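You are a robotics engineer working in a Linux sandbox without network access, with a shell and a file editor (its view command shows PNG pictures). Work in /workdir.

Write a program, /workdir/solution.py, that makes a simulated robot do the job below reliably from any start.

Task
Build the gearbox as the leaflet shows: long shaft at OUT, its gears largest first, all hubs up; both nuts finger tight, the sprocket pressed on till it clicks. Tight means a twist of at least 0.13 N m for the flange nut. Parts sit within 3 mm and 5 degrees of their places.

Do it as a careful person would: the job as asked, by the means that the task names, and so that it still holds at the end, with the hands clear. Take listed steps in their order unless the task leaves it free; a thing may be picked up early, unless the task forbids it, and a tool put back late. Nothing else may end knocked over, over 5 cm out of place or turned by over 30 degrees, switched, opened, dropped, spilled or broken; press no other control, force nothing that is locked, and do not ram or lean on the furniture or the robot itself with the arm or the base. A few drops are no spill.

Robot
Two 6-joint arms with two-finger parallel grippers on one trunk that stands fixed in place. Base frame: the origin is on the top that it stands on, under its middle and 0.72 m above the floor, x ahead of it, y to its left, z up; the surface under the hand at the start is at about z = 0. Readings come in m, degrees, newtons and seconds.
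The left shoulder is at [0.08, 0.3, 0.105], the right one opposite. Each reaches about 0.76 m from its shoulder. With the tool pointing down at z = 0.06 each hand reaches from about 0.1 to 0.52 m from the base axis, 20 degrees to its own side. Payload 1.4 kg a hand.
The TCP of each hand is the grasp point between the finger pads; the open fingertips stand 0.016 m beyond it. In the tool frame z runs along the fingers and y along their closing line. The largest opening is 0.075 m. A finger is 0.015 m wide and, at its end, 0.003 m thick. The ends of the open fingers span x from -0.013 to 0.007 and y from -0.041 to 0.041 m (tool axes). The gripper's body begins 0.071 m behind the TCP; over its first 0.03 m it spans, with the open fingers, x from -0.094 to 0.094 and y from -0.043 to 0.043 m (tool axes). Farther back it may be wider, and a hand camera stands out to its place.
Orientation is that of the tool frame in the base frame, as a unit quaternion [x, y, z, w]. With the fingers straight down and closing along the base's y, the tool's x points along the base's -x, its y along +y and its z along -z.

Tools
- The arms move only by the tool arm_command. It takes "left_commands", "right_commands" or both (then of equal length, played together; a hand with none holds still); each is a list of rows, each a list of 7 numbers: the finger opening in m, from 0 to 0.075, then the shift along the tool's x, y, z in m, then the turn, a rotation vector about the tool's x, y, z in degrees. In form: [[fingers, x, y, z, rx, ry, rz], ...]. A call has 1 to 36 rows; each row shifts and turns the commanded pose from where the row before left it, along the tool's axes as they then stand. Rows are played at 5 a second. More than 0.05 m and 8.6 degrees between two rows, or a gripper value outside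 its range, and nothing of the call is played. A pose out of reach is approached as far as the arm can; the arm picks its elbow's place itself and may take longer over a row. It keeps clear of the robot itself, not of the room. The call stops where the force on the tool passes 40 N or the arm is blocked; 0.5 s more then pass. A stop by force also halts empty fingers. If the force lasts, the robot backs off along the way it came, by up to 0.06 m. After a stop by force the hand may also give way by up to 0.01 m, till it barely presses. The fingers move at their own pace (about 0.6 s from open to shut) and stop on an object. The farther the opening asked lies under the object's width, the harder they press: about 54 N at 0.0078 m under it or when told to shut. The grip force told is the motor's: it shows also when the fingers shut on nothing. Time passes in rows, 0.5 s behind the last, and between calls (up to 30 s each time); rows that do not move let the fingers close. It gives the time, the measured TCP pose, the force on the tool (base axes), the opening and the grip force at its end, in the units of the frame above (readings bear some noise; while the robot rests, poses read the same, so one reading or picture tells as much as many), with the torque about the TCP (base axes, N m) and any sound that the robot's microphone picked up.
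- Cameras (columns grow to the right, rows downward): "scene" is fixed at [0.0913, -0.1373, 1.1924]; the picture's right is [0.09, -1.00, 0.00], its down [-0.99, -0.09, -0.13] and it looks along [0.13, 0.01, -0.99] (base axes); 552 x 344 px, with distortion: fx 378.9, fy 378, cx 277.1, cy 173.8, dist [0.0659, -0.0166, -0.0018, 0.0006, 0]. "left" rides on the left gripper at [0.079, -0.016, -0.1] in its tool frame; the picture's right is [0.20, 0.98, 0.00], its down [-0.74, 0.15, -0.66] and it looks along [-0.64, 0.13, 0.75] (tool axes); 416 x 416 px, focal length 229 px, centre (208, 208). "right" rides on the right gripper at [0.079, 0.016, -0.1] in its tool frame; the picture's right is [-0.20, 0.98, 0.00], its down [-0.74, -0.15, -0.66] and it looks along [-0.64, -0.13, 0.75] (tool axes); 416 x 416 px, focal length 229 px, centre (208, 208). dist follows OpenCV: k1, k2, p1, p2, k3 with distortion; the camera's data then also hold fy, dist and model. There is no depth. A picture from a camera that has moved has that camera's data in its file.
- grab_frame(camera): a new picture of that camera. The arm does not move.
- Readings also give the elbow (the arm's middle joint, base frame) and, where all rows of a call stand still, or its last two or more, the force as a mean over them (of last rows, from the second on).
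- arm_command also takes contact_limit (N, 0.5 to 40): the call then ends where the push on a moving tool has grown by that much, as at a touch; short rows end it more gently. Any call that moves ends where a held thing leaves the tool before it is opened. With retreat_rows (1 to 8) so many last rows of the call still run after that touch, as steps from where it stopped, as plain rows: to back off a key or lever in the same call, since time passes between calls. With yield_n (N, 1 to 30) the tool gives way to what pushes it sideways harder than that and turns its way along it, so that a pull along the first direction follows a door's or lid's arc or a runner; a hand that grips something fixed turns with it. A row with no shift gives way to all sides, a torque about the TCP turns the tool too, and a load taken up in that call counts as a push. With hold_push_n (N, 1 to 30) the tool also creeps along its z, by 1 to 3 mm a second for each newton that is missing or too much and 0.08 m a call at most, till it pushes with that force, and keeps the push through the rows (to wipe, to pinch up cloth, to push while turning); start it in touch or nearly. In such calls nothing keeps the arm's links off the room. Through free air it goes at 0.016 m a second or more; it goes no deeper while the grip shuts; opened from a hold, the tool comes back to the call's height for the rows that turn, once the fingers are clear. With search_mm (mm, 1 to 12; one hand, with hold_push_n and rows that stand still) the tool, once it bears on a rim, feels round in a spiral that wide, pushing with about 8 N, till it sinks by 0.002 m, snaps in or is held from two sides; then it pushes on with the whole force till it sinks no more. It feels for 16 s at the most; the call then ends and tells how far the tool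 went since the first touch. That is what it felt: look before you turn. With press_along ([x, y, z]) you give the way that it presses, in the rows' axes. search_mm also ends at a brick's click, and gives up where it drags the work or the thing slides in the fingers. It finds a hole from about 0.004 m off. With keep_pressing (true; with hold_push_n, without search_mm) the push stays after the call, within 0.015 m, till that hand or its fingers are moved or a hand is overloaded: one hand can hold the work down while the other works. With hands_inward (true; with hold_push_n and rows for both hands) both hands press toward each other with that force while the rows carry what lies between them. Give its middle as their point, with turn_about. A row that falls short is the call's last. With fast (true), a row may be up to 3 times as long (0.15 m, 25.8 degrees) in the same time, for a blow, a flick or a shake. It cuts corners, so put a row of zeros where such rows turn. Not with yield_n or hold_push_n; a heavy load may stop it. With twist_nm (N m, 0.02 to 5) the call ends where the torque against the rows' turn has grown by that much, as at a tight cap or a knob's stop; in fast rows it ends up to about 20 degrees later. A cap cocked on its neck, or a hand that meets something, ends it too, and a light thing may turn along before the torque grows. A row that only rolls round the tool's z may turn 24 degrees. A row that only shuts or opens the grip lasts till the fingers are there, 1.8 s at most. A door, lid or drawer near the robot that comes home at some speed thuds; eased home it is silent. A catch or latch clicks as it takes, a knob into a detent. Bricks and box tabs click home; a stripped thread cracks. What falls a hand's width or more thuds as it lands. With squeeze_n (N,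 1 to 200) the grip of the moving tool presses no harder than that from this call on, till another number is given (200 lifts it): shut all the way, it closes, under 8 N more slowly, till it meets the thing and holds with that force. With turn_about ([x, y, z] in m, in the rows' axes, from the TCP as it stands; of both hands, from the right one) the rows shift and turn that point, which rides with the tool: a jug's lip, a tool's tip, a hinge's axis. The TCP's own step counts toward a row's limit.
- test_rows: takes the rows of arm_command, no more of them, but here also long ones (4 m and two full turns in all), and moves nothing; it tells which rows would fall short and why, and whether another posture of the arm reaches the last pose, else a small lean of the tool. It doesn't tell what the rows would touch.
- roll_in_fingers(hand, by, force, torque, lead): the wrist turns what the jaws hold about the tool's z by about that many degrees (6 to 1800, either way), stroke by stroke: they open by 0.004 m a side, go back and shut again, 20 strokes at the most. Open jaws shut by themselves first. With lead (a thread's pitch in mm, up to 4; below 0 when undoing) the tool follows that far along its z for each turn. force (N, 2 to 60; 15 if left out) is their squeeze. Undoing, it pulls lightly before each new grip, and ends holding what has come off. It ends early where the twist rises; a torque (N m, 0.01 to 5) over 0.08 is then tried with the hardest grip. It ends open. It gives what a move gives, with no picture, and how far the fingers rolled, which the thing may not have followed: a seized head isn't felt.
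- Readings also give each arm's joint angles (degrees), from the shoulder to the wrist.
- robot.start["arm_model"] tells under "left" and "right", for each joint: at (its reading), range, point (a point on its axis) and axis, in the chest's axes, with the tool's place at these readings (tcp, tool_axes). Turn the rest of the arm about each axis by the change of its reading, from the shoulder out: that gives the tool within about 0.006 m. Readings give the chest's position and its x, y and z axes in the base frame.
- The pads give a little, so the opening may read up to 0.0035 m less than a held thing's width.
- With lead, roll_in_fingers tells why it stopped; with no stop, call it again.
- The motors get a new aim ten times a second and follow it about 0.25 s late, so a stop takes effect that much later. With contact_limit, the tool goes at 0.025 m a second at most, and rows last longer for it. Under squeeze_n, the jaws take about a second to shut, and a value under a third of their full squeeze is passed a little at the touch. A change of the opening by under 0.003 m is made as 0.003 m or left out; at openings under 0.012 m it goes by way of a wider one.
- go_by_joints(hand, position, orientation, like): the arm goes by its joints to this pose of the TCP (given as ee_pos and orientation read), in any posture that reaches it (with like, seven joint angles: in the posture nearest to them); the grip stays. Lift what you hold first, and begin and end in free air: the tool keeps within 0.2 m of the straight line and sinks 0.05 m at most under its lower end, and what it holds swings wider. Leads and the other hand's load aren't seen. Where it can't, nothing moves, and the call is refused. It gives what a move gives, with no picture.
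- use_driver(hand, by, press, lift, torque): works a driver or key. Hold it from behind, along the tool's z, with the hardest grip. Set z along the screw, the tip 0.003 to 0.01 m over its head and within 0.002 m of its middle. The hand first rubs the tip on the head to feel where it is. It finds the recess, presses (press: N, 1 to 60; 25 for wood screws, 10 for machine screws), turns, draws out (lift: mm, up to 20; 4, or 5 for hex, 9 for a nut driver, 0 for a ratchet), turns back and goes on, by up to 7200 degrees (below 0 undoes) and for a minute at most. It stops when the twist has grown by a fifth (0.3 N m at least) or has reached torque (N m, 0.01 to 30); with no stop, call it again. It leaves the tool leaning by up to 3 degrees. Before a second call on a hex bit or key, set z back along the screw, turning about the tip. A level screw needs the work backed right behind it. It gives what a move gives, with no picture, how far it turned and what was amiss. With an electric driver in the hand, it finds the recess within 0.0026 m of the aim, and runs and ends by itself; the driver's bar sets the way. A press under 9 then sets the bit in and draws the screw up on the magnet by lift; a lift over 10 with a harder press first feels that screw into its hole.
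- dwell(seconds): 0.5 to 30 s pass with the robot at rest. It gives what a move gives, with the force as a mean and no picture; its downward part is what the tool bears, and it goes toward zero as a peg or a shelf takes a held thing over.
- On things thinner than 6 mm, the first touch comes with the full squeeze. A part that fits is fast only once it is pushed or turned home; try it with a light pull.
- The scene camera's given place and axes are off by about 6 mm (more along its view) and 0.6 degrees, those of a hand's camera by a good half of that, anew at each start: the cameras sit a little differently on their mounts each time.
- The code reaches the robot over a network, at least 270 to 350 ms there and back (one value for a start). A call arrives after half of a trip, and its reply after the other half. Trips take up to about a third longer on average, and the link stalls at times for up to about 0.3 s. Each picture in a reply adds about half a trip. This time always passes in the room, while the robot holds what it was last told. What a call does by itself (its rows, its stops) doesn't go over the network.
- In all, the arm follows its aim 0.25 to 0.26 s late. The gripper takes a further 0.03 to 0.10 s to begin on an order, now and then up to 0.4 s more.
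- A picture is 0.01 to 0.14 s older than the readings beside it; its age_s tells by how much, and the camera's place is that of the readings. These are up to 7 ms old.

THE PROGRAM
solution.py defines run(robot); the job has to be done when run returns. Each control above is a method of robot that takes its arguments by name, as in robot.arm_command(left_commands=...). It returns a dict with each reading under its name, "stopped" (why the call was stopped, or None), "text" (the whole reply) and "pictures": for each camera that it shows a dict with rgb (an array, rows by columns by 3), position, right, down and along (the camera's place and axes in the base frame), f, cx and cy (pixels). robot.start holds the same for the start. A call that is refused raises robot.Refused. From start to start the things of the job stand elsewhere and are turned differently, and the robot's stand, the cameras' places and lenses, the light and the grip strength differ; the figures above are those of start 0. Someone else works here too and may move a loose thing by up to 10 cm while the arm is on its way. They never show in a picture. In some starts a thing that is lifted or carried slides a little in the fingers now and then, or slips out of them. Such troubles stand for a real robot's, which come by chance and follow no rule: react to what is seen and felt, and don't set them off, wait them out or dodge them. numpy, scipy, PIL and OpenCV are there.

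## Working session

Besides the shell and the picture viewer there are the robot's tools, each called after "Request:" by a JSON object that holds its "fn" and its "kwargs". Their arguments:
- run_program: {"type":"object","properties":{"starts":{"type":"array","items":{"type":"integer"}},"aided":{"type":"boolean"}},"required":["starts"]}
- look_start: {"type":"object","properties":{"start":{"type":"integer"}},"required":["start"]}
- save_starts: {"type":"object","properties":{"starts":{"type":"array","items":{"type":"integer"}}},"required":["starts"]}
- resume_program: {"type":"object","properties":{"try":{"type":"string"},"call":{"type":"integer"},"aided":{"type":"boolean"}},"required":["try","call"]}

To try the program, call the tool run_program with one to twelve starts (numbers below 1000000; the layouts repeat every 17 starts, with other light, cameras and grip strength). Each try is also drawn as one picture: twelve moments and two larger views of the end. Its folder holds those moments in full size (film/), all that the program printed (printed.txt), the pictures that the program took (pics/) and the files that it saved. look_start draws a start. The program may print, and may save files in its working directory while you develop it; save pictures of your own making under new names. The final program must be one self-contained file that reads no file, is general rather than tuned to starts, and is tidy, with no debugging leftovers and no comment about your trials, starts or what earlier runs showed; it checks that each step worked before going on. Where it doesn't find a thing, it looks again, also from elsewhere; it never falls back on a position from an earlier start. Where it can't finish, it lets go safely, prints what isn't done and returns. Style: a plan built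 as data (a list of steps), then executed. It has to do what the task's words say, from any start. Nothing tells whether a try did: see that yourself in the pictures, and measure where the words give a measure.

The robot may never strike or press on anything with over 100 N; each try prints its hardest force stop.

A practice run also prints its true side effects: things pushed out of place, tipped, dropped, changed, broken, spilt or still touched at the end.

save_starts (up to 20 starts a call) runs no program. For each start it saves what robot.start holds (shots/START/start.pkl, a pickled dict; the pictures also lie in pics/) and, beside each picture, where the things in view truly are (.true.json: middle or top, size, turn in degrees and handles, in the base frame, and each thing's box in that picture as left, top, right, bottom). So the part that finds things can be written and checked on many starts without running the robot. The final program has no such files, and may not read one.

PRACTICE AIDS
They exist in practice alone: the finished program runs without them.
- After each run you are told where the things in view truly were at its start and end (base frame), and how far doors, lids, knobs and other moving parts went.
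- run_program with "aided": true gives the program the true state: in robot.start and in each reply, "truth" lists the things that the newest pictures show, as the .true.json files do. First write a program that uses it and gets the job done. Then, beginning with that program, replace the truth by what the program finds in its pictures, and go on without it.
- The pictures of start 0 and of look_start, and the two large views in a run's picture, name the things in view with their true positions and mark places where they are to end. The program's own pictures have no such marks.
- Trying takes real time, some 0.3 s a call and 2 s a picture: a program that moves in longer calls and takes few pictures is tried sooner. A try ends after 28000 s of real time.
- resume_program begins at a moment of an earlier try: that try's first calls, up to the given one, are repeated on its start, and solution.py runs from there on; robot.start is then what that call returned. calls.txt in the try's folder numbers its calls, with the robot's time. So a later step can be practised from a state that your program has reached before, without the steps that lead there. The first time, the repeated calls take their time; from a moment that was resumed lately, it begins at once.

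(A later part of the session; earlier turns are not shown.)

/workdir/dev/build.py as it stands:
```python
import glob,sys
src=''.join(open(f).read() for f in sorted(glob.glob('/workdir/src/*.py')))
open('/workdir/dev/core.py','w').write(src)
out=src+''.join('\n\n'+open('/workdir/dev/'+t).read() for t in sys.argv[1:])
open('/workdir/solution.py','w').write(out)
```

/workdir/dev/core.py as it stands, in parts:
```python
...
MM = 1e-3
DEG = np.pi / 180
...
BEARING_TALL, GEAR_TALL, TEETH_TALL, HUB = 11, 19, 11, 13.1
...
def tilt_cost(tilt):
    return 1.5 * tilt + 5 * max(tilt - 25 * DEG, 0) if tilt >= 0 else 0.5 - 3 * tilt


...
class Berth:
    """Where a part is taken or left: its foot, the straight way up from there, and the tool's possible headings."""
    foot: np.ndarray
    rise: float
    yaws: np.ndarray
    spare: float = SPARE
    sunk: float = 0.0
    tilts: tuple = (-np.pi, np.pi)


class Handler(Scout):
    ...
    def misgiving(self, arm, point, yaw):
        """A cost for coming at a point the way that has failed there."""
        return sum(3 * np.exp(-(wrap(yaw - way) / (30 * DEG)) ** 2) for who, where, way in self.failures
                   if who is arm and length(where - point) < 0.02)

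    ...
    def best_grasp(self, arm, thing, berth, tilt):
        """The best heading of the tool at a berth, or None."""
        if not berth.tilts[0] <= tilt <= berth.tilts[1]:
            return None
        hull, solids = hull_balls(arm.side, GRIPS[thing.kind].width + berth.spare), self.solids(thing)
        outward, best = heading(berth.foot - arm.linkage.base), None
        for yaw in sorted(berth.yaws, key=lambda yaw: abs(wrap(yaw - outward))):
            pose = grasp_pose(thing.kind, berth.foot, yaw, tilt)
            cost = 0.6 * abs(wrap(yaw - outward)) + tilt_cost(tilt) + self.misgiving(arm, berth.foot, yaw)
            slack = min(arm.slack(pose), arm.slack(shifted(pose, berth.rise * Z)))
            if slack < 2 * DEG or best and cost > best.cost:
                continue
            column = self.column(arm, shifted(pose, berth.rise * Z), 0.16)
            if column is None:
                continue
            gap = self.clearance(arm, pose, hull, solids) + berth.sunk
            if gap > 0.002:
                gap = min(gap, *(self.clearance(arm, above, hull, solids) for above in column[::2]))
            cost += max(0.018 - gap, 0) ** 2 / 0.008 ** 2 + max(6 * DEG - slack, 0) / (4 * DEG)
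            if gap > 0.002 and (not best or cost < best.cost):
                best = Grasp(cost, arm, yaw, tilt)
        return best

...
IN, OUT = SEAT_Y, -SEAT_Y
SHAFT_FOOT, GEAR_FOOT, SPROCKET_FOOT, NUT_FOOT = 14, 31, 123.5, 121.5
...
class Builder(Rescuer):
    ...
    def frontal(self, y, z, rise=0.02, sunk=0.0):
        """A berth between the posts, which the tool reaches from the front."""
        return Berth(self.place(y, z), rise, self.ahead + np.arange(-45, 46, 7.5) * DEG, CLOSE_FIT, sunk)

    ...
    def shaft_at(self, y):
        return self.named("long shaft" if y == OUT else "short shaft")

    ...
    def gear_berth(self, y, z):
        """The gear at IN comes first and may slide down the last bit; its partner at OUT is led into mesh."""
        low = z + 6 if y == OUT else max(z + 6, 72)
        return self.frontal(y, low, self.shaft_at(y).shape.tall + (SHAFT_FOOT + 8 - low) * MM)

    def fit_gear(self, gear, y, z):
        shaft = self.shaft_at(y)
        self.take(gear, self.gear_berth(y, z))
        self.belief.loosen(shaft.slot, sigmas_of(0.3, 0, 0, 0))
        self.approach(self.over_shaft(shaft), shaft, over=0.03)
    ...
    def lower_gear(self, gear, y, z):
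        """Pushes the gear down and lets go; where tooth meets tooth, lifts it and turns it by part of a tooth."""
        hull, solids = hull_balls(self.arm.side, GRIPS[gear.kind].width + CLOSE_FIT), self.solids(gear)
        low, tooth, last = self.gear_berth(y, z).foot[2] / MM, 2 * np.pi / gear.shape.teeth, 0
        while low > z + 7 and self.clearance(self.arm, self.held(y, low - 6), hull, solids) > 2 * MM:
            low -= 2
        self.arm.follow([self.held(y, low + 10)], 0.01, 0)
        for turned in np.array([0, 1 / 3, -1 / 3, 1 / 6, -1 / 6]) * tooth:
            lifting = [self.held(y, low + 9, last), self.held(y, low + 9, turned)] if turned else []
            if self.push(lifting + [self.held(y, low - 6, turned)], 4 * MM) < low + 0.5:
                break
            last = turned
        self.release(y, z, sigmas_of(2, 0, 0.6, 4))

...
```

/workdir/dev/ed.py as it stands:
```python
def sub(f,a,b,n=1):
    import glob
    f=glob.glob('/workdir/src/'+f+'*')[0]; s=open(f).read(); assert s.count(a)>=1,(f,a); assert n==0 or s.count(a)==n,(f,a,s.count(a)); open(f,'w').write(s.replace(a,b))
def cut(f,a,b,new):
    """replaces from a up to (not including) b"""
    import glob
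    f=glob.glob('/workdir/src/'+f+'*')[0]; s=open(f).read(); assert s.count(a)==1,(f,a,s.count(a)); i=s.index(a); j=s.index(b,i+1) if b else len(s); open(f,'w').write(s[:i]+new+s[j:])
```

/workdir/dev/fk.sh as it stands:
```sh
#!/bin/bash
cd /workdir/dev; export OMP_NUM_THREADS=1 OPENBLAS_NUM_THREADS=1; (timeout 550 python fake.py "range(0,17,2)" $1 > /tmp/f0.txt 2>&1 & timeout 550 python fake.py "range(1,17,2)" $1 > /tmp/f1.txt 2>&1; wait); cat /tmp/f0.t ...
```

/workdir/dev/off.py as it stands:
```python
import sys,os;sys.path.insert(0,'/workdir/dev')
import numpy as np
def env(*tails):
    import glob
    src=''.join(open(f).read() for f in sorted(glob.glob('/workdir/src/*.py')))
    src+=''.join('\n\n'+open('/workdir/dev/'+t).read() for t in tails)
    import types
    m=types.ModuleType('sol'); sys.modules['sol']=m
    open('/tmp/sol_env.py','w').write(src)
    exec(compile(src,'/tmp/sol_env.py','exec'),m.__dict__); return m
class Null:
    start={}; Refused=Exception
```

```bash
cd /workdir; awk '/^== large red/{p=1} /^== small yellow/{p=0} p' runs/041_start116/log.txt | sed 's/  */ /g' | cut -c1-170 | head -24; grep -l "no free way" runs/0[3-4]*/log.txt runs/035*/printed.txt; cat dev/fake.py | head -70
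```

```text
== large red gear on the OUT side 389.9 call 160
PRINT large red gear on the OUT side: no free way for the left arm
 167 look l46 [True] large red gear [ -0.2 -0.1 46.2 -262.3 -314.7 0.1] at [-96.9 84.5 0.2] true [-87. 81.] z[ 0. 19.] tilt 0 yaw -71.0
 169 look l47 [True] large red gear [ -0.3 -0.2 46.2 -262.3 -315.5 0.1] at [-97.4 83.9 0.2] true [-87. 81.] z[ 0. 19.] tilt 0 yaw -71.0
 171 close_on left large red gear w 25.4 tilt 45 yaw -105 at [-98.1 84.1 0.2]
 174 look l48 [True, True] large red gear [ 0.3 0.8 112.3 0.5 -26.6 172.2] at [293.1 94.2 172.2] true [301. 100.] z[172. 191.] tilt 0 yaw -5.0
 178 look l49 [True, None] large red gear [ -0.2 0.3 112.7 2. -25.1 146.8] at [295.1 94.1 146.8] true [303. 100.] z[146. 167.] tilt 1 yaw -4.0
 180 look l50 [True, None] large red gear [ -0.2 0. 112.7 1.6 -24.7 147.5] at [295.2 94.7 147.4] true [303. 101.] z[147. 168.] tilt 1 yaw -4.0
 182 look l51 [True, None] large red gear [ 0. 0. 112.7 1.4 -24.5 146.9] at [295.2 95. 146.8] true [303. 101.] z[146. 167.] tilt 1 yaw -4.0
 183 push aim 135.5 got [ -0.5 -0.3 112.6 2.4 -24.9 139.3] F [ 0.3 0. -1. ]
 185 push aim 31.0 got [ 0.1 0.1 112.7 3.1 -25.2 34.4] F [-0.1 -0.1 -2. ]
 189 look l52 [True] large red gear [ 0.6 0.9 112.7 0.4 -24.7 31.4] at [294.1 95.6 31.4] true [304. 99.] z[31. 50.] tilt 0 yaw -4.0
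 189 lies_home True
runs/033_start65/log.txt
runs/034_start24/log.txt
runs/041_start116/log.txt
"""kinematic stand-in for the robot: checks the planner on all layouts"""
from off import *
import u, time, hp
os.makedirs('/tmp/fk',exist_ok=True); os.chdir('/tmp/fk'); M=env('common.py'); globals().update({k:v for k,v in vars(M).items() if not k.startswith('__')})
class Fake:
    Refused=RuntimeError
    def __init__(s,i):
        s.start=u.start(i); s.t=0; s.n=0; s.truth=hp.LAY[str(i)]
        s.L={k:Linkage(s.start,k) for k in SIDES}
        s.P={k:frame(Rotation.from_quat(s.start[k+'_orientation']).as_matrix(),s.start[k+'_ee_pos']) for k in SIDES}
    def arm_command(s,**a):
        side='left' if 'left_commands' in a else 'right'; rows=a[side+'_commands']; stop=None
        for r in rows:
            p=s.P[side]@frame(turn(np.array(r[4:])*DEG),r[1:4]); s.t+=.2
            if s.L[side].slack(s.L[side].solve(p))<-.5*DEG: stop='out of reach %s'%(s.L[side].solve(p)/DEG).round(); break
            s.P[side]=p
        s.t+=.9; s.n+=1; p=s.P[side]
        return {'stopped':stop,side+'_width':rows[-1][0] or s.w,side+'_orientation':Rotation.from_matrix(p[:3,:3]).as_quat(),side+'_ee_pos':p[:3,3],side+'_contact_force':[0,0,0],side+'_torque':[0,0,0],'heard':'click'}
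def setup(i,seed):
    rb=Fake(i); rb.w=0; room=Job(rb); by_truth(room,rb.truth); rng=np.random.default_rng(seed)
    for a in room.arms:
        if seed: a.errors[0]=rng.normal(0,2.8,6)*DEG; a.correct(np.zeros(24))
        room.draw_in(a,.2); room.choose_rest(a)
    return rb,room
def trial(i,seed):
    rb,room=setup(i,seed); picks=[]
    def look(arm,*th): rb.t+=.4; return [True]*len(th)
    room.look=look; M.log=lambda *a:0; M.rel=M.tr=M.sounds=lambda *a:0
    co=room.close_on
    def close(arm,th): rb.w=GRIPS[th.kind].width; g=room.leeway(arm,arm.pose); picks.append('%s%d'%(arm.side[0],round(np.arctan2(arm.pose[2,0],-arm.pose[2,2])/DEG))+('(%d)'%(g*1e3) if g<.02 else '')); co(arm,th)
    room.close_on=close; sa=room.slide_attitude
    def att(arm,th,end):
        r=sa(arm,th,end)
        if r: picks.append('<%s %s>%s %s>'%(arm.side[0],mm(th.position[:2]).round(),mm(end[:2]).round(),(np.array(r)/[DEG,DEG,DEG,MM]).round()))
        return r
    room.slide_attitude=att
    out=[]; t0=time.process_time()
    for st in PLAN:
        th=room.choose(st.kind); picks.clear()
        try: st.fit(room,th,st.y,st.z); out.append('+'.join(picks))
        except Trouble as e:
            out.append('[%s %s: %s]'%(st.kind,mm(th.position[:2]),str(e)[-45:]))
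            for a in room.arms: a.held=None
            for a in room.arms:
                p=rb.P[a.side]=room.rests[a]; a.read(p); a.aim=p
        th.put(room.housing,upright(np.array([0,st.y,st.z])*MM),sigmas_of(1,1,1,1)); room.fitted.append(th)
    print(i,seed,'t=%d cpu=%d'%(rb.t,time.process_time()-t0),' '.join(out),flush=True)
if __name__=='__main__':
    for i in eval(sys.argv[1]): trial(i,int(sys.argv[2]) and int(sys.argv[2])*100+i)
```

```bash
cd /workdir/dev; python - <<'E'
from ed import *
sub('h_handling','''    """Where a part is taken or left: its foot, the straight way up from there, and the tool's possible headings."""''','''    """Where a part is taken or left: its foot, the straight way up from there, and the tool's possible headings.

    The tool's tilt has to lie within tilts, and had better be no less than slant.
    """''')
sub('h_handling','''    tilts: tuple = (-np.pi, np.pi)
''','''    tilts: tuple = (-np.pi, np.pi)
    slant: float = -np.pi
''')
sub('h_handling','''tilt_cost(tilt) + self.misgiving(arm, berth.foot, yaw)''','''tilt_cost(tilt) + 25 * max(berth.slant - tilt, 0) + self.misgiving(arm, berth.foot, yaw)''')
sub('i_','''        """The gear at IN comes first and may slide down the last bit; its partner at OUT is led into mesh."""
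        low = z + 6 if y == OUT else max(z + 6, 72)
        return self.frontal(y, low, self.shaft_at(y).shape.tall + (SHAFT_FOOT + 8 - low) * MM)
''','''        """The gear at IN comes first and may slide down the last bit; its partner at OUT is led into mesh.

        For the lowest of these the hand has to tilt, or its body comes to rest on the shaft's top.
        """
        low = z + 6 if y == OUT else max(z + 6, 72)
        berth = self.frontal(y, low, self.shaft_at(y).shape.tall + (SHAFT_FOOT + 8 - low) * MM)
        return replace(berth, slant=38 * DEG) if low < GEAR_FOOT + GEAR_TALL else berth
''')
sub('i_','np.array([0, 1 / 3, -1 / 3, 1 / 6, -1 / 6]) * tooth','np.array([0, 2, -2, 1, -1, 3]) * tooth / 6')
E
cd ..; python dev/build.py common.py trace.py; cd dev; sed -i 's/timeout 550/timeout 1500/g' fk.sh; ./fk.sh 2 | cut -c1-200
```

```text
Still running in the background as job /tmp/bash_jobs.1000/df717bc4a3ea (pid 14245).
```

```bash
cat /tmp/bash_jobs.1000/df717bc4a3ea/stdout | sed -E 's/<[lr] [^>]*>[^>]*>/S/g' | awk '{printf "%s %s ",$1,$4; for(i=5;i<=NF;i++) printf "%s ", (i==10?"*"$i"*":$i); print ""}'; cat /tmp/bash_jobs.1000/df717bc4a3ea/stderr
```

```text
0 cpu=55 r0 l-25+r0 r-25 r-20 r-10 *r-40* r-20 r-10 r-10 r-15 r-10 r-15 r0(5) r-15 r-15 r-20 
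2 cpu=49 l0 l36+l0 l0 l-10 l-10 *l-40* l-10 l-15 l12(4)+l-10 r0+l-15 l-10 l-20 l-10(16) l-15 r-10+l-15 l-25 
4 cpu=31 l0 l0 l0 l-10 l-5 *l-40(18)* l-5 l-10 l-5 l-20 l-5 l-10 l0 l-20 l-25 r0+l-10 
6 cpu=90 l-40 S+l-30+l0 l0 l-10 l18+l-5 *l-40* l-5 l-15 l-10 r0+l-15 l-5 l-15 l-5 l-15 l-15 l-15 
8 cpu=40 l0 l-5 l0 l-10 l-5 *l-40* l-5 l-15 l-5 l-15 l-5 l-10 l0 l-15 l-25 r-15+l-10 
10 cpu=52 l-5 l-35+l0 l0 l-10 l-5 *l-40* l-5 l-10 l-5 r-5+l-10 l-5 l-25 l0 l-15 r-30+l-15 r0+l-10 
12 cpu=83 l0 l-5 l0 l-5 l-5 *l-40* r0+l-5 l-25 l-5 r0+l-10 l-5 l-20 l0 l-25 l-15 r0+l-10 
14 cpu=54 l-5 l-35 l-25 l-20 l-5 *l-40* l-10 l-10 l-5 r0+l-15 l-5 l-10 l0 l-25 l-15 l-10 
16 cpu=58 l-40+r0 l0+r0 r-30 r-20 r-15 *r-40* r-10 r-10 r-5 r-20 r-5 r-10 r0 r-15 r-15 r-10 
1 cpu=59 r-5 l-5+r0 r-30 r-25 r-5 *r-40* r-10 r-10 r-10 r-10 r-5 r-10 r0 r12+r-15 r0+r-15 r-10 
3 cpu=28 l0 l0 l0 l0 l0 *l-40(19)* l0 l-10 l0 l-25 l0 l-10 l0 l-15 l-20 r0+l-10 
5 cpu=76 l-40+l-5 l-30+l0 l0 l-10 l-5 *l-40* l-5 l-15 l-10 l-30 l-5 l-30 l-35+l-5 l-15 l-20 r0+l-10 
7 cpu=106 l-20+r0 l-5+r0 r-25 r-20 r0 *r-40* r-10 r-5 r0 r-5 r0 r-5 r0 r24+r-15 r-20 r-15 
9 cpu=150 l-40+l0 S+l-40 l-40 l-30 l-10 *r0(16)+l-40* l-10 l-15 l-10 r0+l-15 l-10 l-15 l-10 l-15 l-15 r0+l-15 
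11 cpu=70 l0 l-5 l0 l-5 l-5 *l-40* l-5 l-15 l0(16) r0+l-10 l-5 l-10 l-20 l-15 r0+l-15 r-35+l-10 
13 cpu=103 l0+r-5 l-30+r-5 r0 r-10 r-10 *r-40* r-10 r-15 r-10 r-35 r-10 r-15 r-5 r-15 r-30+r-15 r-15 
15 cpu=79 l0 l0 l0 l-5 l-5 *r0+l-40* l-5 l-15 l-5 l-10 l-5 l-20 l0 l-15 r0+l-15 r0+l-10 
```

```bash
cd /workdir/dev; python - <<'E'
from ed import *
sub('i_','slant=38 * DEG','slant=35 * DEG')
E
cd ..; python dev/build.py common.py trace.py
```

```text
(no output)
```

Request:
{"fn": "run_program", "kwargs": {"starts": [122,123,124,125,126,127,128,129,130,131,132,133], "aided": true}}

```text
start 122: the program ran to its end; ended at 1447 s after 609 calls; force stops 0; side effects: none; picture: runs/042_start122/film.png
truly, at the start (base frame, m): short input shaft middle [0.46, 0.338, 0.059], turned -90.0 degrees; ball bearing middle [0.466, 0.414, 0.006], turned 169.0 degrees; long output shaft middle [0.46, 0.282, 0.07], turned -90.0 degrees; small red-hubbed gear middle [0.203, 0.158, 0.01], turned -15.0 degrees; large red-hubbed gear middle [0.025, -0.108, 0.01], turned -39.0 degrees; small yellow-hubbed gear middle [0.357, 0.436, 0.01], turned -135.0 degrees; large yellow-hubbed gear middle [0.203, -0.054, 0.01], turned 179.0 degrees; large blue-hubbed gear middle [0.241, 0.377, 0.01], turned -30.0 degrees; small blue-hubbed gear middle [0.323, -0.161, 0.01], turned 129.0 degrees; large green-hubbed gear middle [0.371, 0.28, 0.01], turned -44.0 degrees; small green-hubbed gear middle [0.349, -0.058, 0.01], turned -20.0 degrees; bearing bridge middle [0.128, 0.102, 0.006], turned 95.0 degrees; flange nut middle [0.18, -0.206, 0.006], turned -113.0 degrees; flange nut middle [0.246, 0.106, 0.006], turned -172.0 degrees; drive sprocket middle [0.58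, -0.16, 0.008], turned -99.0 degrees; leaflet middle [0.624, 0.159, 0.133], turned -87.0 degrees
truly, at the end (base frame, m): short input shaft middle [0.345, 0.135, 0.067], turned -165.0 degrees; ball bearing middle [0.345, 0.135, 0.022], turned 100.0 degrees; long output shaft middle [0.345, 0.085, 0.078], turned -118.0 degrees; small red-hubbed gear middle [0.345, 0.135, 0.041], turned 61.0 degrees; large red-hubbed gear middle [0.345, 0.085, 0.041], turned 154.0 degrees; large yellow-hubbed gear middle [0.345, 0.085, 0.06], turned -145.0 degrees; large blue-hubbed gear middle [0.346, 0.135, 0.079], turned -29.0 degrees; small blue-hubbed gear middle [0.345, 0.085, 0.079], turned 143.0 degrees; large green-hubbed gear middle [0.345, 0.135, 0.098], turned -72.0 degrees; small green-hubbed gear middle [0.345, 0.085, 0.098], turned 2.0 degrees; bearing bridge middle [0.346, 0.11, 0.115], turned 90.0 degrees; flange nut middle [0.345, 0.022, 0.127], turned -89.0 degrees; flange nut middle [0.345, 0.198, 0.127], turned 172.0 degrees; drive sprocket middle [0.345, 0.085, 0.131], turned -34.0 degrees; clogged filter element middle [0.315, -0.855, 0.038], turned -90.0 degrees; clean filter element middle [0.23, -0.955, 0.038], turned -90.0 degrees
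The gearbox is built.

start 123: the program ran to its end; ended at 2377 s after 902 calls; force stops 0; side effects: none; picture: runs/042_start123/film.png
truly, at the start (base frame, m): ball bearing middle [0.505, 0.505, 0.006], turned 150.0 degrees; short input shaft middle [0.51, 0.388, 0.059], turned -90.0 degrees; ball bearing middle [0.138, 0.432, 0.006], turned 80.0 degrees; long output shaft middle [0.51, 0.332, 0.07], turned -90.0 degrees; small red-hubbed gear middle [0.196, 0.237, 0.01], turned 171.0 degrees; large red-hubbed gear middle [0.234, -0.263, 0.01], turned 132.0 degrees; small yellow-hubbed gear middle [0.406, 0.48, 0.01], turned 117.0 degrees; large yellow-hubbed gear middle [0.117, 0.028, 0.01], turned -80.0 degrees; large blue-hubbed gear middle [0.292, 0.507, 0.01], turned -24.0 degrees; small blue-hubbed gear middle [0.321, -0.139, 0.01], turned 85.0 degrees; large green-hubbed gear middle [0.348, 0.362, 0.01], turned 94.0 degrees; small green-hubbed gear middle [0.415, 0.005, 0.01], turned 106.0 degrees; bearing bridge middle [0.191, 0.15, 0.006], turned -165.0 degrees; flange nut middle [0.516, 0.011, 0.006], turned -96.0 degrees; flange nut middle [0.428, -0.051, 0.006], turned -21.0 degrees; drive sprocket middle [0.476, -0.216, 0.008], turned 133.0 degrees
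truly, at the end (base frame, m): ball bearing middle [0.395, 0.185, 0.022], turned -156.0 degrees; short input shaft middle [0.395, 0.185, 0.067], turned -38.0 degrees; long output shaft middle [0.395, 0.135, 0.078], turned -96.0 degrees; small red-hubbed gear middle [0.395, 0.185, 0.041], turned 151.0 degrees; large red-hubbed gear middle [0.396, 0.135, 0.041], turned -143.0 degrees; large yellow-hubbed gear middle [0.395, 0.135, 0.06], turned 153.0 degrees; large blue-hubbed gear middle [0.395, 0.185, 0.079], turned -75.0 degrees; small blue-hubbed gear middle [0.395, 0.135, 0.079], turned 101.0 degrees; large green-hubbed gear middle [0.395, 0.185, 0.098], turned 66.0 degrees; small green-hubbed gear middle [0.395, 0.135, 0.098], turned 129.0 degrees; bearing bridge middle [0.395, 0.16, 0.115], turned 90.0 degrees; flange nut middle [0.395, 0.072, 0.127], turned -137.0 degrees; flange nut middle [0.395, 0.248, 0.127], turned 10.0 degrees; drive sprocket middle [0.395, 0.135, 0.131], turned -146.0 degrees; clogged filter element middle [0.365, -0.805, 0.038], turned -90.0 degrees; clean filter element middle [0.28, -0.905, 0.038], turned -90.0 degrees
large yellow gear on the OUT side: the left arm was stopped: stopped in row 13 (left hand): the held thing left the tool; the commanded pose is now th
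large yellow gear on the OUT side: the large yellow gear does not stay upright
The gearbox is built.

start 124: the program ran to its end; ended at 1740 s after 673 calls; force stops 0; side effects: none; picture: runs/042_start124/film.png
truly, at the start (base frame, m): ball bearing middle [0.616, 0.422, 0.006], turned -32.0 degrees; short input shaft middle [0.51, 0.388, 0.059], turned -90.0 degrees; ball bearing middle [0.587, 0.546, 0.006], turned 58.0 degrees; long output shaft middle [0.51, 0.332, 0.07], turned -90.0 degrees; small red-hubbed gear middle [0.264, 0.363, 0.01], turned 123.0 degrees; large red-hubbed gear middle [0.203, -0.234, 0.01], turned -174.0 degrees; small yellow-hubbed gear middle [0.373, 0.446, 0.01], turned -33.0 degrees; large yellow-hubbed gear middle [0.148, -0.082, 0.01], turned 45.0 degrees; large blue-hubbed gear middle [0.242, 0.511, 0.01], turned 158.0 degrees; small blue-hubbed gear middle [0.41, -0.151, 0.01], turned -7.0 degrees; large green-hubbed gear middle [0.254, 0.23, 0.01], turned 64.0 degrees; small green-hubbed gear middle [0.505, -0.063, 0.01], turned -162.0 degrees; bearing bridge middle [0.337, 0.017, 0.006], turned 172.0 degrees; flange nut middle [0.2, 0.151, 0.006], turned -99.0 degrees; flange nut middle [0.426, -0.066, 0.006], turned -51.0 degrees; drive sprocket middle [0.465, -0.235, 0.008], turned -92.0 degrees
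truly, at the end (base frame, m): short input shaft middle [0.395, 0.185, 0.067], turned 126.0 degrees; long output shaft middle [0.395, 0.135, 0.078], turned -102.0 degrees; small red-hubbed gear middle [0.395, 0.185, 0.041], turned 103.0 degrees; large red-hubbed gear middle [0.395, 0.135, 0.041], turned -91.0 degrees; small yellow-hubbed gear middle [0.395, 0.185, 0.06], turned -71.0 degrees; large yellow-hubbed gear middle [0.395, 0.135, 0.06], turned 116.0 degrees; large blue-hubbed gear middle [0.395, 0.186, 0.079], turned 104.0 degrees; small blue-hubbed gear middle [0.396, 0.135, 0.079], turned 12.0 degrees; large green-hubbed gear middle [0.395, 0.186, 0.098], turned 65.0 degrees; small green-hubbed gear middle [0.395, 0.135, 0.098], turned -131.0 degrees; bearing bridge middle [0.395, 0.16, 0.115], turned 90.0 degrees; flange nut middle [0.395, 0.248, 0.127], turned -110.0 degrees; flange nut middle [0.395, 0.072, 0.127], turned -77.0 degrees; drive sprocket middle [0.395, 0.135, 0.131], turned -56.0 degrees; clogged filter element middle [0.365, -0.805, 0.038], turned -90.0 degrees; clean filter element middle [0.28, -0.905, 0.038], turned -90.0 degrees
small blue gear on the OUT side: the left arm was stopped: stopped in row 4 (left hand): the held thing left the tool; the commanded pose is now the m
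sprocket on the OUT side: the sprocket is not where it was
The gearbox is built.

start 125: the program ran to its end; ended at 1553 s after 652 calls; force stops 0; side effects: none; picture: runs/042_start125/film.png
truly, at the start (base frame, m): ball bearing middle [0.676, 0.404, 0.006], turned 92.0 degrees; short input shaft middle [0.51, 0.388, 0.059], turned -90.0 degrees; ball bearing middle [0.599, 0.61, 0.006], turned 85.0 degrees; long output shaft middle [0.51, 0.332, 0.07], turned -90.0 degrees; small red-hubbed gear middle [0.145, 0.248, 0.01], turned 4.0 degrees; large red-hubbed gear middle [0.226, -0.164, 0.01], turned -102.0 degrees; small yellow-hubbed gear middle [0.457, 0.438, 0.01], turned -91.0 degrees; large yellow-hubbed gear middle [0.157, -0.032, 0.01], turned 171.0 degrees; large blue-hubbed gear middle [0.284, 0.479, 0.01], turned 68.0 degrees; small blue-hubbed gear middle [0.337, -0.249, 0.01], turned 58.0 degrees; large green-hubbed gear middle [0.386, 0.331, 0.01], turned 52.0 degrees; small green-hubbed gear middle [0.368, -0.045, 0.01], turned -6.0 degrees; bearing bridge middle [0.239, 0.115, 0.006], turned -39.0 degrees; flange nut middle [0.505, 0.175, 0.006], turned 148.0 degrees; flange nut middle [0.338, -0.116, 0.006], turned 119.0 degrees; drive sprocket middle [0.493, 0.065, 0.008], turned 176.0 degrees
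truly, at the end (base frame, m): ball bearing middle [0.395, 0.185, 0.022], turned 40.0 degrees; short input shaft middle [0.395, 0.185, 0.067], turned 127.0 degrees; long output shaft middle [0.395, 0.135, 0.078], turned -104.0 degrees; small red-hubbed gear middle [0.395, 0.185, 0.041], turned -16.0 degrees; large red-hubbed gear middle [0.395, 0.135, 0.041], turned -13.0 degrees; small yellow-hubbed gear middle [0.395, 0.185, 0.06], turned -114.0 degrees; large yellow-hubbed gear middle [0.395, 0.135, 0.06], turned -127.0 degrees; large blue-hubbed gear middle [0.395, 0.185, 0.079], turned 15.0 degrees; small blue-hubbed gear middle [0.395, 0.135, 0.079], turned 126.0 degrees; large green-hubbed gear middle [0.395, 0.185, 0.098], turned 24.0 degrees; small green-hubbed gear middle [0.395, 0.135, 0.098], turned 8.0 degrees; bearing bridge middle [0.396, 0.16, 0.115], turned -90.0 degrees; flange nut middle [0.395, 0.248, 0.127], turned -132.0 degrees; flange nut middle [0.395, 0.072, 0.127], turned 122.0 degrees; drive sprocket middle [0.395, 0.135, 0.131], turned 134.0 degrees; clogged filter element middle [0.365, -0.805, 0.038], turned -90.0 degrees
large yellow gear on the OUT side: the large yellow gear is not where it was
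The gearbox is built.

start 126: the program ran to its end; ended at 1736 s after 708 calls; force stops 0; side effects: none; picture: runs/042_start126/film.png
truly, at the start (base frame, m): ball bearing middle [0.484, 0.18, 0.006], turned -108.0 degrees; short input shaft middle [0.51, -0.012, 0.059], turned -90.0 degrees; ball bearing middle [0.545, 0.081, 0.006], turned -72.0 degrees; long output shaft middle [0.51, -0.068, 0.07], turned -90.0 degrees; small red-hubbed gear middle [0.308, -0.086, 0.01], turned -6.0 degrees; large red-hubbed gear middle [0.144, -0.56, 0.01], turned -20.0 degrees; small yellow-hubbed gear middle [0.374, 0.067, 0.01], turned 153.0 degrees; large blue-hubbed gear middle [0.148, -0.031, 0.01], turned -141.0 degrees; small blue-hubbed gear middle [0.34, -0.618, 0.01], turned -149.0 degrees; large green-hubbed gear middle [0.417, -0.066, 0.01], turned 162.0 degrees; small green-hubbed gear middle [0.496, -0.323, 0.01], turned -171.0 degrees; bearing bridge middle [0.165, -0.172, 0.006], turned -19.0 degrees; flange nut middle [0.156, -0.28, 0.006], turned -95.0 degrees; flange nut middle [0.289, -0.27, 0.006], turned 119.0 degrees; drive sprocket middle [0.498, -0.565, 0.008], turned 135.0 degrees; leaflet middle [0.657, -0.27, 0.133], turned -95.0 degrees
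truly, at the end (base frame, m): ball bearing middle [0.395, -0.215, 0.022], turned 114.0 degrees; short input shaft middle [0.395, -0.215, 0.067], turned -74.0 degrees; long output shaft middle [0.395, -0.265, 0.078], turned -99.0 degrees; small red-hubbed gear middle [0.395, -0.215, 0.041], turned -9.0 degrees; large red-hubbed gear middle [0.396, -0.265, 0.041], turned 69.0 degrees; small yellow-hubbed gear middle [0.395, -0.215, 0.06], turned 89.0 degrees; large yellow-hubbed gear middle [0.395, -0.265, 0.06], turned 98.0 degrees; large blue-hubbed gear middle [0.395, -0.215, 0.079], turned -177.0 degrees; small blue-hubbed gear middle [0.395, -0.265, 0.079], turned -59.0 degrees; large green-hubbed gear middle [0.395, -0.215, 0.098], turned 149.0 degrees; bearing bridge middle [0.396, -0.24, 0.115], turned -90.0 degrees; flange nut middle [0.395, -0.152, 0.127], turned -139.0 degrees; flange nut middle [0.395, -0.328, 0.127], turned 72.0 degrees; drive sprocket middle [0.395, -0.265, 0.131], turned 172.0 degrees; label feeder middle [0.346, 0.69, 0.038], turned -90.0 degrees
small yellow gear on the IN side: the right arm was stopped: stopped in row 4 (right hand): the held thing left the tool; the commanded pose is now th
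small green gear on the OUT side: the small green gear is not where it was
The gearbox is built.

start 127: the program ran to its end; ended at 1314 s after 584 calls; force stops 0; side effects: none; picture: runs/042_start127/film.png
truly, at the start (base frame, m): ball bearing middle [0.516, 0.235, 0.006], turned -165.0 degrees; short input shaft middle [0.51, 0.388, 0.059], turned -90.0 degrees; ball bearing middle [0.404, 0.345, 0.006], turned -112.0 degrees; long output shaft middle [0.51, 0.332, 0.07], turned -90.0 degrees; small red-hubbed gear middle [0.225, 0.36, 0.01], turned -116.0 degrees; large red-hubbed gear middle [0.284, -0.083, 0.01], turned -109.0 degrees; small yellow-hubbed gear middle [0.351, 0.458, 0.01], turned -151.0 degrees; large yellow-hubbed gear middle [0.118, 0.013, 0.01], turned 79.0 degrees; large blue-hubbed gear middle [0.232, 0.447, 0.01], turned 46.0 degrees; small blue-hubbed gear middle [0.39, -0.068, 0.01], turned -39.0 degrees; large green-hubbed gear middle [0.306, 0.308, 0.01], turned -87.0 degrees; small green-hubbed gear middle [0.379, 0.014, 0.01], turned 134.0 degrees; bearing bridge middle [0.25, 0.132, 0.006], turned 82.0 degrees; flange nut middle [0.512, 0.111, 0.006], turned -123.0 degrees; flange nut middle [0.559, 0.127, 0.006], turned 4.0 degrees; drive sprocket middle [0.555, -0.238, 0.008], turned 158.0 degrees
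truly, at the end (base frame, m): ball bearing middle [0.395, 0.185, 0.022], turned -140.0 degrees; short input shaft middle [0.395, 0.185, 0.067], turned -179.0 degrees; long output shaft middle [0.395, 0.135, 0.078], turned -91.0 degrees; small red-hubbed gear middle [0.395, 0.185, 0.041], turned -142.0 degrees; large red-hubbed gear middle [0.396, 0.135, 0.041], turned -39.0 degrees; large yellow-hubbed gear middle [0.395, 0.135, 0.06], turned 176.0 degrees; large blue-hubbed gear middle [0.395, 0.186, 0.079], turned 34.0 degrees; small blue-hubbed gear middle [0.395, 0.135, 0.079], turned -26.0 degrees; large green-hubbed gear middle [0.395, 0.185, 0.098], turned -123.0 degrees; small green-hubbed gear middle [0.395, 0.135, 0.098], turned -178.0 degrees; bearing bridge middle [0.395, 0.161, 0.115], turned 90.0 degrees; flange nut middle [0.395, 0.248, 0.127], turned -50.0 degrees; flange nut middle [0.395, 0.072, 0.127], turned -82.0 degrees; drive sprocket middle [0.395, 0.135, 0.131], turned -123.0 degrees; clogged filter element middle [0.365, -0.805, 0.038], turned -90.0 degrees; clean filter element middle [0.28, -0.905, 0.038], turned -90.0 degrees
The gearbox is built.

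start 128: the program ran to its end; ended at 1546 s after 664 calls; force stops 0; side effects: none; picture: runs/042_start128/film.png
truly, at the start (base frame, m): ball bearing middle [0.823, 0.235, 0.006], turned -177.0 degrees; short input shaft middle [0.635, 0.197, 0.059], turned -135.0 degrees; ball bearing middle [0.69, 0.345, 0.006], turned -44.0 degrees; long output shaft middle [0.595, 0.157, 0.07], turned -135.0 degrees; small red-hubbed gear middle [0.375, 0.416, 0.01], turned 178.0 degrees; large red-hubbed gear middle [0.105, 0.148, 0.01], turned 61.0 degrees; small yellow-hubbed gear middle [0.464, 0.335, 0.01], turned -87.0 degrees; large yellow-hubbed gear middle [0.211, 0.175, 0.01], turned -48.0 degrees; large blue-hubbed gear middle [0.467, 0.485, 0.01], turned 86.0 degrees; small blue-hubbed gear middle [0.265, -0.14, 0.01], turned 86.0 degrees; large green-hubbed gear middle [0.517, 0.248, 0.01], turned 164.0 degrees; small green-hubbed gear middle [0.317, -0.049, 0.01], turned 35.0 degrees; bearing bridge middle [0.278, 0.296, 0.006], turned -82.0 degrees; flange nut middle [0.16, -0.018, 0.006], turned -134.0 degrees; flange nut middle [0.237, -0.071, 0.006], turned -26.0 degrees; drive sprocket middle [0.194, -0.229, 0.008], turned 167.0 degrees
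truly, at the end (base frame, m): ball bearing middle [0.41, 0.134, 0.022], turned 179.0 degrees; short input shaft middle [0.411, 0.134, 0.067], turned -112.0 degrees; long output shaft middle [0.375, 0.099, 0.078], turned -179.0 degrees; small red-hubbed gear middle [0.411, 0.134, 0.041], turned 152.0 degrees; large red-hubbed gear middle [0.375, 0.099, 0.041], turned 78.0 degrees; large yellow-hubbed gear middle [0.375, 0.099, 0.06], turned -69.0 degrees; large blue-hubbed gear middle [0.411, 0.134, 0.079], turned 57.0 degrees; small blue-hubbed gear middle [0.375, 0.099, 0.079], turned 178.0 degrees; large green-hubbed gear middle [0.411, 0.134, 0.098], turned 136.0 degrees; small green-hubbed gear middle [0.375, 0.099, 0.098], turned 84.0 degrees; bearing bridge middle [0.393, 0.116, 0.115], turned 45.0 degrees; flange nut middle [0.455, 0.179, 0.127], turned -61.0 degrees; flange nut middle [0.33, 0.054, 0.127], turned -27.0 degrees; drive sprocket middle [0.375, 0.099, 0.131], turned -75.0 degrees; leaflet middle [0.503, -0.148, 0.133], turned -132.0 degrees
The gearbox is built.

start 129: the program ran to its end; ended at 1538 s after 683 calls; force stops 0; side effects: none; picture: runs/042_start129/film.png
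truly, at the start (base frame, m): ball bearing middle [0.477, 0.512, 0.006], turned 39.0 degrees; short input shaft middle [0.51, 0.388, 0.059], turned -90.0 degrees; ball bearing middle [0.61, 0.55, 0.006], turned 48.0 degrees; long output shaft middle [0.51, 0.332, 0.07], turned -90.0 degrees; small red-hubbed gear middle [0.28, 0.323, 0.01], turned 163.0 degrees; large red-hubbed gear middle [0.208, -0.198, 0.01], turned 122.0 degrees; small yellow-hubbed gear middle [0.404, 0.483, 0.01], turned -40.0 degrees; large yellow-hubbed gear middle [0.286, 0.018, 0.01], turned -90.0 degrees; large blue-hubbed gear middle [0.245, 0.47, 0.01], turned -34.0 degrees; small blue-hubbed gear middle [0.485, -0.17, 0.01], turned 5.0 degrees; large green-hubbed gear middle [0.356, 0.32, 0.01], turned -4.0 degrees; small green-hubbed gear middle [0.444, -0.082, 0.01], turned 63.0 degrees; bearing bridge middle [0.198, 0.175, 0.006], turned 19.0 degrees; flange nut middle [0.539, 0.008, 0.006], turned -67.0 degrees; flange nut middle [0.217, 0.022, 0.006], turned -118.0 degrees; drive sprocket middle [0.483, -0.279, 0.008], turned -52.0 degrees
truly, at the end (base frame, m): short input shaft middle [0.395, 0.185, 0.067], turned -38.0 degrees; ball bearing middle [0.395, 0.185, 0.022], turned -22.0 degrees; long output shaft middle [0.395, 0.135, 0.078], turned -98.0 degrees; small red-hubbed gear middle [0.395, 0.185, 0.041], turned 152.0 degrees; large red-hubbed gear middle [0.395, 0.135, 0.041], turned -159.0 degrees; large yellow-hubbed gear middle [0.395, 0.135, 0.06], turned -32.0 degrees; large blue-hubbed gear middle [0.395, 0.185, 0.079], turned -89.0 degrees; small blue-hubbed gear middle [0.395, 0.135, 0.079], turned 79.0 degrees; large green-hubbed gear middle [0.395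, 0.185, 0.098], turned -36.0 degrees; small green-hubbed gear middle [0.395, 0.135, 0.098], turned 85.0 degrees; bearing bridge middle [0.395, 0.16, 0.115], turned -90.0 degrees; flange nut middle [0.395, 0.072, 0.127], turned 42.0 degrees; flange nut middle [0.395, 0.248, 0.127], turned -49.0 degrees; drive sprocket middle [0.395, 0.135, 0.131], turned 48.0 degrees; clogged filter element middle [0.365, -0.805, 0.038], turned -90.0 degrees; clean filter element middle [0.28, -0.905, 0.038], turned -90.0 degrees
large yellow gear on the OUT side: the left arm was stopped: stopped in row 14 (left hand): the held thing left the tool; the commanded pose is now th
large yellow gear on the OUT side: the large yellow gear is not at its place
The gearbox is built.

start 130: the program ran to its end; ended at 1507 s after 657 calls; force stops 0; side effects: none; picture: runs/042_start130/film.png
truly, at the start (base frame, m): short input shaft middle [0.46, 0.338, 0.059], turned -90.0 degrees; ball bearing middle [0.463, 0.205, 0.006], turned 80.0 degrees; long output shaft middle [0.46, 0.282, 0.07], turned -90.0 degrees; small red-hubbed gear middle [0.153, 0.162, 0.01], turned -125.0 degrees; large red-hubbed gear middle [0.188, -0.236, 0.01], turned -35.0 degrees; small yellow-hubbed gear middle [0.338, 0.422, 0.01], turned -88.0 degrees; large yellow-hubbed gear middle [0.129, -0.024, 0.01], turned -29.0 degrees; large blue-hubbed gear middle [0.183, 0.327, 0.01], turned 94.0 degrees; small blue-hubbed gear middle [0.399, -0.247, 0.01], turned 23.0 degrees; large green-hubbed gear middle [0.378, 0.289, 0.01], turned -161.0 degrees; small green-hubbed gear middle [0.258, -0.077, 0.01], turned 180.0 degrees; bearing bridge middle [0.407, -0.084, 0.006], turned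 -90.0 degrees; flange nut middle [0.459, 0.114, 0.006], turned -135.0 degrees; flange nut middle [0.403, -0.312, 0.006], turned -16.0 degrees; drive sprocket middle [0.588, -0.154, 0.008], turned 101.0 degrees; leaflet middle [0.609, 0.104, 0.133], turned -89.0 degrees
truly, at the end (base frame, m): short input shaft middle [0.345, 0.135, 0.067], turned -167.0 degrees; ball bearing middle [0.345, 0.135, 0.022], turned 103.0 degrees; long output shaft middle [0.345, 0.085, 0.078], turned -122.0 degrees; small red-hubbed gear middle [0.345, 0.135, 0.041], turned -58.0 degrees; large red-hubbed gear middle [0.345, 0.085, 0.041], turned 53.0 degrees; large yellow-hubbed gear middle [0.345, 0.085, 0.06], turned 46.0 degrees; large blue-hubbed gear middle [0.345, 0.135, 0.079], turned 35.0 degrees; small blue-hubbed gear middle [0.346, 0.085, 0.079], turned 102.0 degrees; large green-hubbed gear middle [0.345, 0.135, 0.098], turned 176.0 degrees; small green-hubbed gear middle [0.345, 0.085, 0.098], turned -150.0 degrees; bearing bridge middle [0.345, 0.11, 0.115], turned -90.0 degrees; flange nut middle [0.345, 0.198, 0.127], turned -59.0 degrees; flange nut middle [0.345, 0.022, 0.127], turned 32.0 degrees; drive sprocket middle [0.345, 0.085, 0.131], turned 99.0 degrees; clogged filter element middle [0.315, -0.855, 0.038], turned -90.0 degrees
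sprocket on the OUT side: the right arm was stopped: stopped in row 9 (right hand): the held thing left the tool; the commanded pose is now the measur
The gearbox is built.

start 131: the program ran to its end; ended at 1515 s after 645 calls; force stops 0; side effects: none; picture: runs/042_start131/film.png
truly, at the start (base frame, m): ball bearing middle [0.455, 0.189, 0.006], turned -96.0 degrees; short input shaft middle [0.46, 0.338, 0.059], turned -90.0 degrees; ball bearing middle [0.372, 0.433, 0.006], turned 46.0 degrees; long output shaft middle [0.46, 0.282, 0.07], turned -90.0 degrees; small red-hubbed gear middle [0.192, 0.33, 0.01], turned 171.0 degrees; large red-hubbed gear middle [0.184, -0.213, 0.01], turned 51.0 degrees; large yellow-hubbed gear middle [0.099, 0.042, 0.01], turned 78.0 degrees; large blue-hubbed gear middle [0.193, 0.427, 0.01], turned -172.0 degrees; small blue-hubbed gear middle [0.329, -0.213, 0.01], turned -20.0 degrees; large green-hubbed gear middle [0.344, 0.333, 0.01], turned 100.0 degrees; small green-hubbed gear middle [0.395, -0.108, 0.01], turned -66.0 degrees; bearing bridge middle [0.116, 0.15, 0.006], turned 14.0 degrees; flange nut middle [0.252, 0.159, 0.006], turned -13.0 degrees; flange nut middle [0.247, 0.001, 0.006], turned -20.0 degrees; drive sprocket middle [0.461, -0.224, 0.008], turned -90.0 degrees; leaflet middle [0.635, 0.13, 0.133], turned -93.0 degrees
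truly, at the end (base frame, m): ball bearing middle [0.345, 0.135, 0.022], turned -89.0 degrees; short input shaft middle [0.345, 0.135, 0.067], turned -164.0 degrees; long output shaft middle [0.345, 0.085, 0.078], turned -122.0 degrees; small red-hubbed gear middle [0.345, 0.135, 0.041], turned 100.0 degrees; large red-hubbed gear middle [0.345, 0.085, 0.041], turned 133.0 degrees; small yellow-hubbed gear middle [0.346, 0.135, 0.06], turned 131.0 degrees; large yellow-hubbed gear middle [0.345, 0.085, 0.06], turned 158.0 degrees; large blue-hubbed gear middle [0.345, 0.135, 0.079], turned 120.0 degrees; small blue-hubbed gear middle [0.345, 0.085, 0.079], turned 50.0 degrees; large green-hubbed gear middle [0.345, 0.135, 0.098], turned 72.0 degrees; small green-hubbed gear middle [0.345, 0.084, 0.098], turned -51.0 degrees; bearing bridge middle [0.345, 0.11, 0.115], turned -90.0 degrees; flange nut middle [0.345, 0.198, 0.127], turned -64.0 degrees; flange nut middle [0.345, 0.022, 0.127], turned -33.0 degrees; drive sprocket middle [0.345, 0.085, 0.131], turned -21.0 degrees; clogged filter element middle [0.315, -0.855, 0.038], turned -90.0 degrees
The gearbox is built.

start 132: the program ran to its end; ended at 1440 s after 656 calls; force stops 0; side effects: none; picture: runs/042_start132/film.png
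truly, at the start (base frame, m): ball bearing middle [0.34, 0.162, 0.006], turned -58.0 degrees; short input shaft middle [0.298, 0.069, 0.059], turned -45.0 degrees; ball bearing middle [0.111, 0.141, 0.006], turned -146.0 degrees; long output shaft middle [0.338, 0.03, 0.07], turned -45.0 degrees; small red-hubbed gear middle [0.178, -0.178, 0.01], turned 73.0 degrees; large red-hubbed gear middle [0.477, -0.555, 0.01], turned 172.0 degrees; small yellow-hubbed gear middle [0.142, 0.032, 0.01], turned 110.0 degrees; large yellow-hubbed gear middle [0.417, -0.458, 0.01], turned 87.0 degrees; large blue-hubbed gear middle [0.109, -0.076, 0.01], turned -76.0 degrees; small blue-hubbed gear middle [0.645, -0.394, 0.01], turned -56.0 degrees; large green-hubbed gear middle [0.274, -0.022, 0.01], turned -39.0 degrees; small green-hubbed gear middle [0.556, -0.35, 0.01], turned -29.0 degrees; bearing bridge middle [0.323, -0.283, 0.006], turned 137.0 degrees; flange nut middle [0.62, -0.187, 0.006], turned 151.0 degrees; drive sprocket middle [0.536, -0.208, 0.008], turned -71.0 degrees; leaflet middle [0.599, 0.028, 0.133], turned -46.0 degrees
truly, at the end (base frame, m): ball bearing middle [0.361, -0.155, 0.022], turned -157.0 degrees; short input shaft middle [0.361, -0.155, 0.067], turned -135.0 degrees; long output shaft middle [0.396, -0.191, 0.078], turned -70.0 degrees; small red-hubbed gear middle [0.361, -0.156, 0.041], turned 134.0 degrees; large red-hubbed gear middle [0.397, -0.191, 0.041], turned -106.0 degrees; small yellow-hubbed gear middle [0.361, -0.155, 0.06], turned 119.0 degrees; large yellow-hubbed gear middle [0.396, -0.191, 0.06], turned 166.0 degrees; large blue-hubbed gear middle [0.361, -0.156, 0.079], turned -79.0 degrees; small blue-hubbed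 gear middle [0.396, -0.191, 0.079], turned -20.0 degrees; large green-hubbed gear middle [0.361, -0.155, 0.098], turned -68.0 degrees; bearing bridge middle [0.379, -0.173, 0.115], turned 135.0 degrees; flange nut middle [0.316, -0.111, 0.127], turned 113.0 degrees; flange nut middle [0.441, -0.235, 0.127], turned 146.0 degrees; drive sprocket middle [0.396, -0.191, 0.131], turned -22.0 degrees; leaflet middle [0.599, 0.028, 0.133], turned -46.0 degrees
The gearbox is built.

start 133: the program ran to its end; ended at 1758 s after 1001 calls; force stops 0; side effects: none; picture: runs/042_start133/film.png
truly, at the start (base frame, m): ball bearing middle [0.498, 0.456, 0.006], turned 122.0 degrees; short input shaft middle [0.564, 0.197, 0.059], turned -135.0 degrees; ball bearing middle [0.647, 0.392, 0.006], turned -17.0 degrees; long output shaft middle [0.525, 0.157, 0.07], turned -135.0 degrees; small red-hubbed gear middle [0.361, 0.279, 0.01], turned 77.0 degrees; large red-hubbed gear middle [-0.087, 0.081, 0.01], turned -71.0 degrees; small yellow-hubbed gear middle [0.532, 0.37, 0.01], turned 152.0 degrees; large yellow-hubbed gear middle [0.1, 0.126, 0.01], turned -53.0 degrees; large blue-hubbed gear middle [0.421, 0.362, 0.01], turned 38.0 degrees; small blue-hubbed gear middle [0.163, -0.141, 0.01], turned 148.0 degrees; large green-hubbed gear middle [0.458, 0.249, 0.01], turned 97.0 degrees; small green-hubbed gear middle [0.162, 0.002, 0.01], turned -56.0 degrees; bearing bridge middle [0.229, 0.352, 0.006], turned -16.0 degrees; flange nut middle [0.117, 0.044, 0.006], turned -80.0 degrees; flange nut middle [0.208, 0.143, 0.006], turned -159.0 degrees; drive sprocket middle [0.327, -0.053, 0.008], turned -83.0 degrees
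truly, at the end (base frame, m): short input shaft middle [0.34, 0.134, 0.067], turned -123.0 degrees; long output shaft middle [0.304, 0.099, 0.078], turned -141.0 degrees; large red-hubbed gear middle [0.304, 0.099, 0.041], turned -4.0 degrees; large yellow-hubbed gear middle [0.304, 0.099, 0.06], turned -43.0 degrees; large blue-hubbed gear middle [0.34, 0.134, 0.079], turned 14.0 degrees; small blue-hubbed gear middle [0.304, 0.099, 0.079], turned 148.0 degrees; large green-hubbed gear middle [0.34, 0.134, 0.098], turned 81.0 degrees; bearing bridge middle [0.322, 0.116, 0.115], turned 45.0 degrees; flange nut middle [0.117, 0.044, 0.006], turned -80.0 degrees; flange nut middle [0.208, 0.143, 0.006], turned -159.0 degrees; drive sprocket middle [0.327, -0.053, 0.008], turned -83.0 degrees; leaflet middle [0.517, -0.102, 0.133], turned -136.0 degrees
bridge: the bridge does not lie on the posts
bridge: the bridge does not lie on the posts
bridge: the bridge does not lie on the posts
bridge: the bridge does not lie on the posts
bridge: the bridge does not lie on the posts
bridge: the bridge does not lie on the posts
bridge: the bridge does not lie on the posts
bridge: the bridge does not lie on the posts
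bridge: the bridge does not lie on the posts
bridge: the bridge does not lie on the posts
bridge: the bridge does not lie on the posts
bridge: the bridge does not lie on the posts
bridge: the bridge does not lie on the posts
bridge: the bridge does not lie on the posts
bridge: the bridge does not lie on the posts
bridge: the bridge does not lie on the posts
bridge: the bridge does not lie on the posts
bridge: the bridge does not lie on the posts
bridge: the bridge does not lie on the posts
bridge: the bridge does not lie on the posts
gave up on the bridge
Not done: bridge, nut on the IN side, nut on the OUT side, sprocket on the OUT side
```

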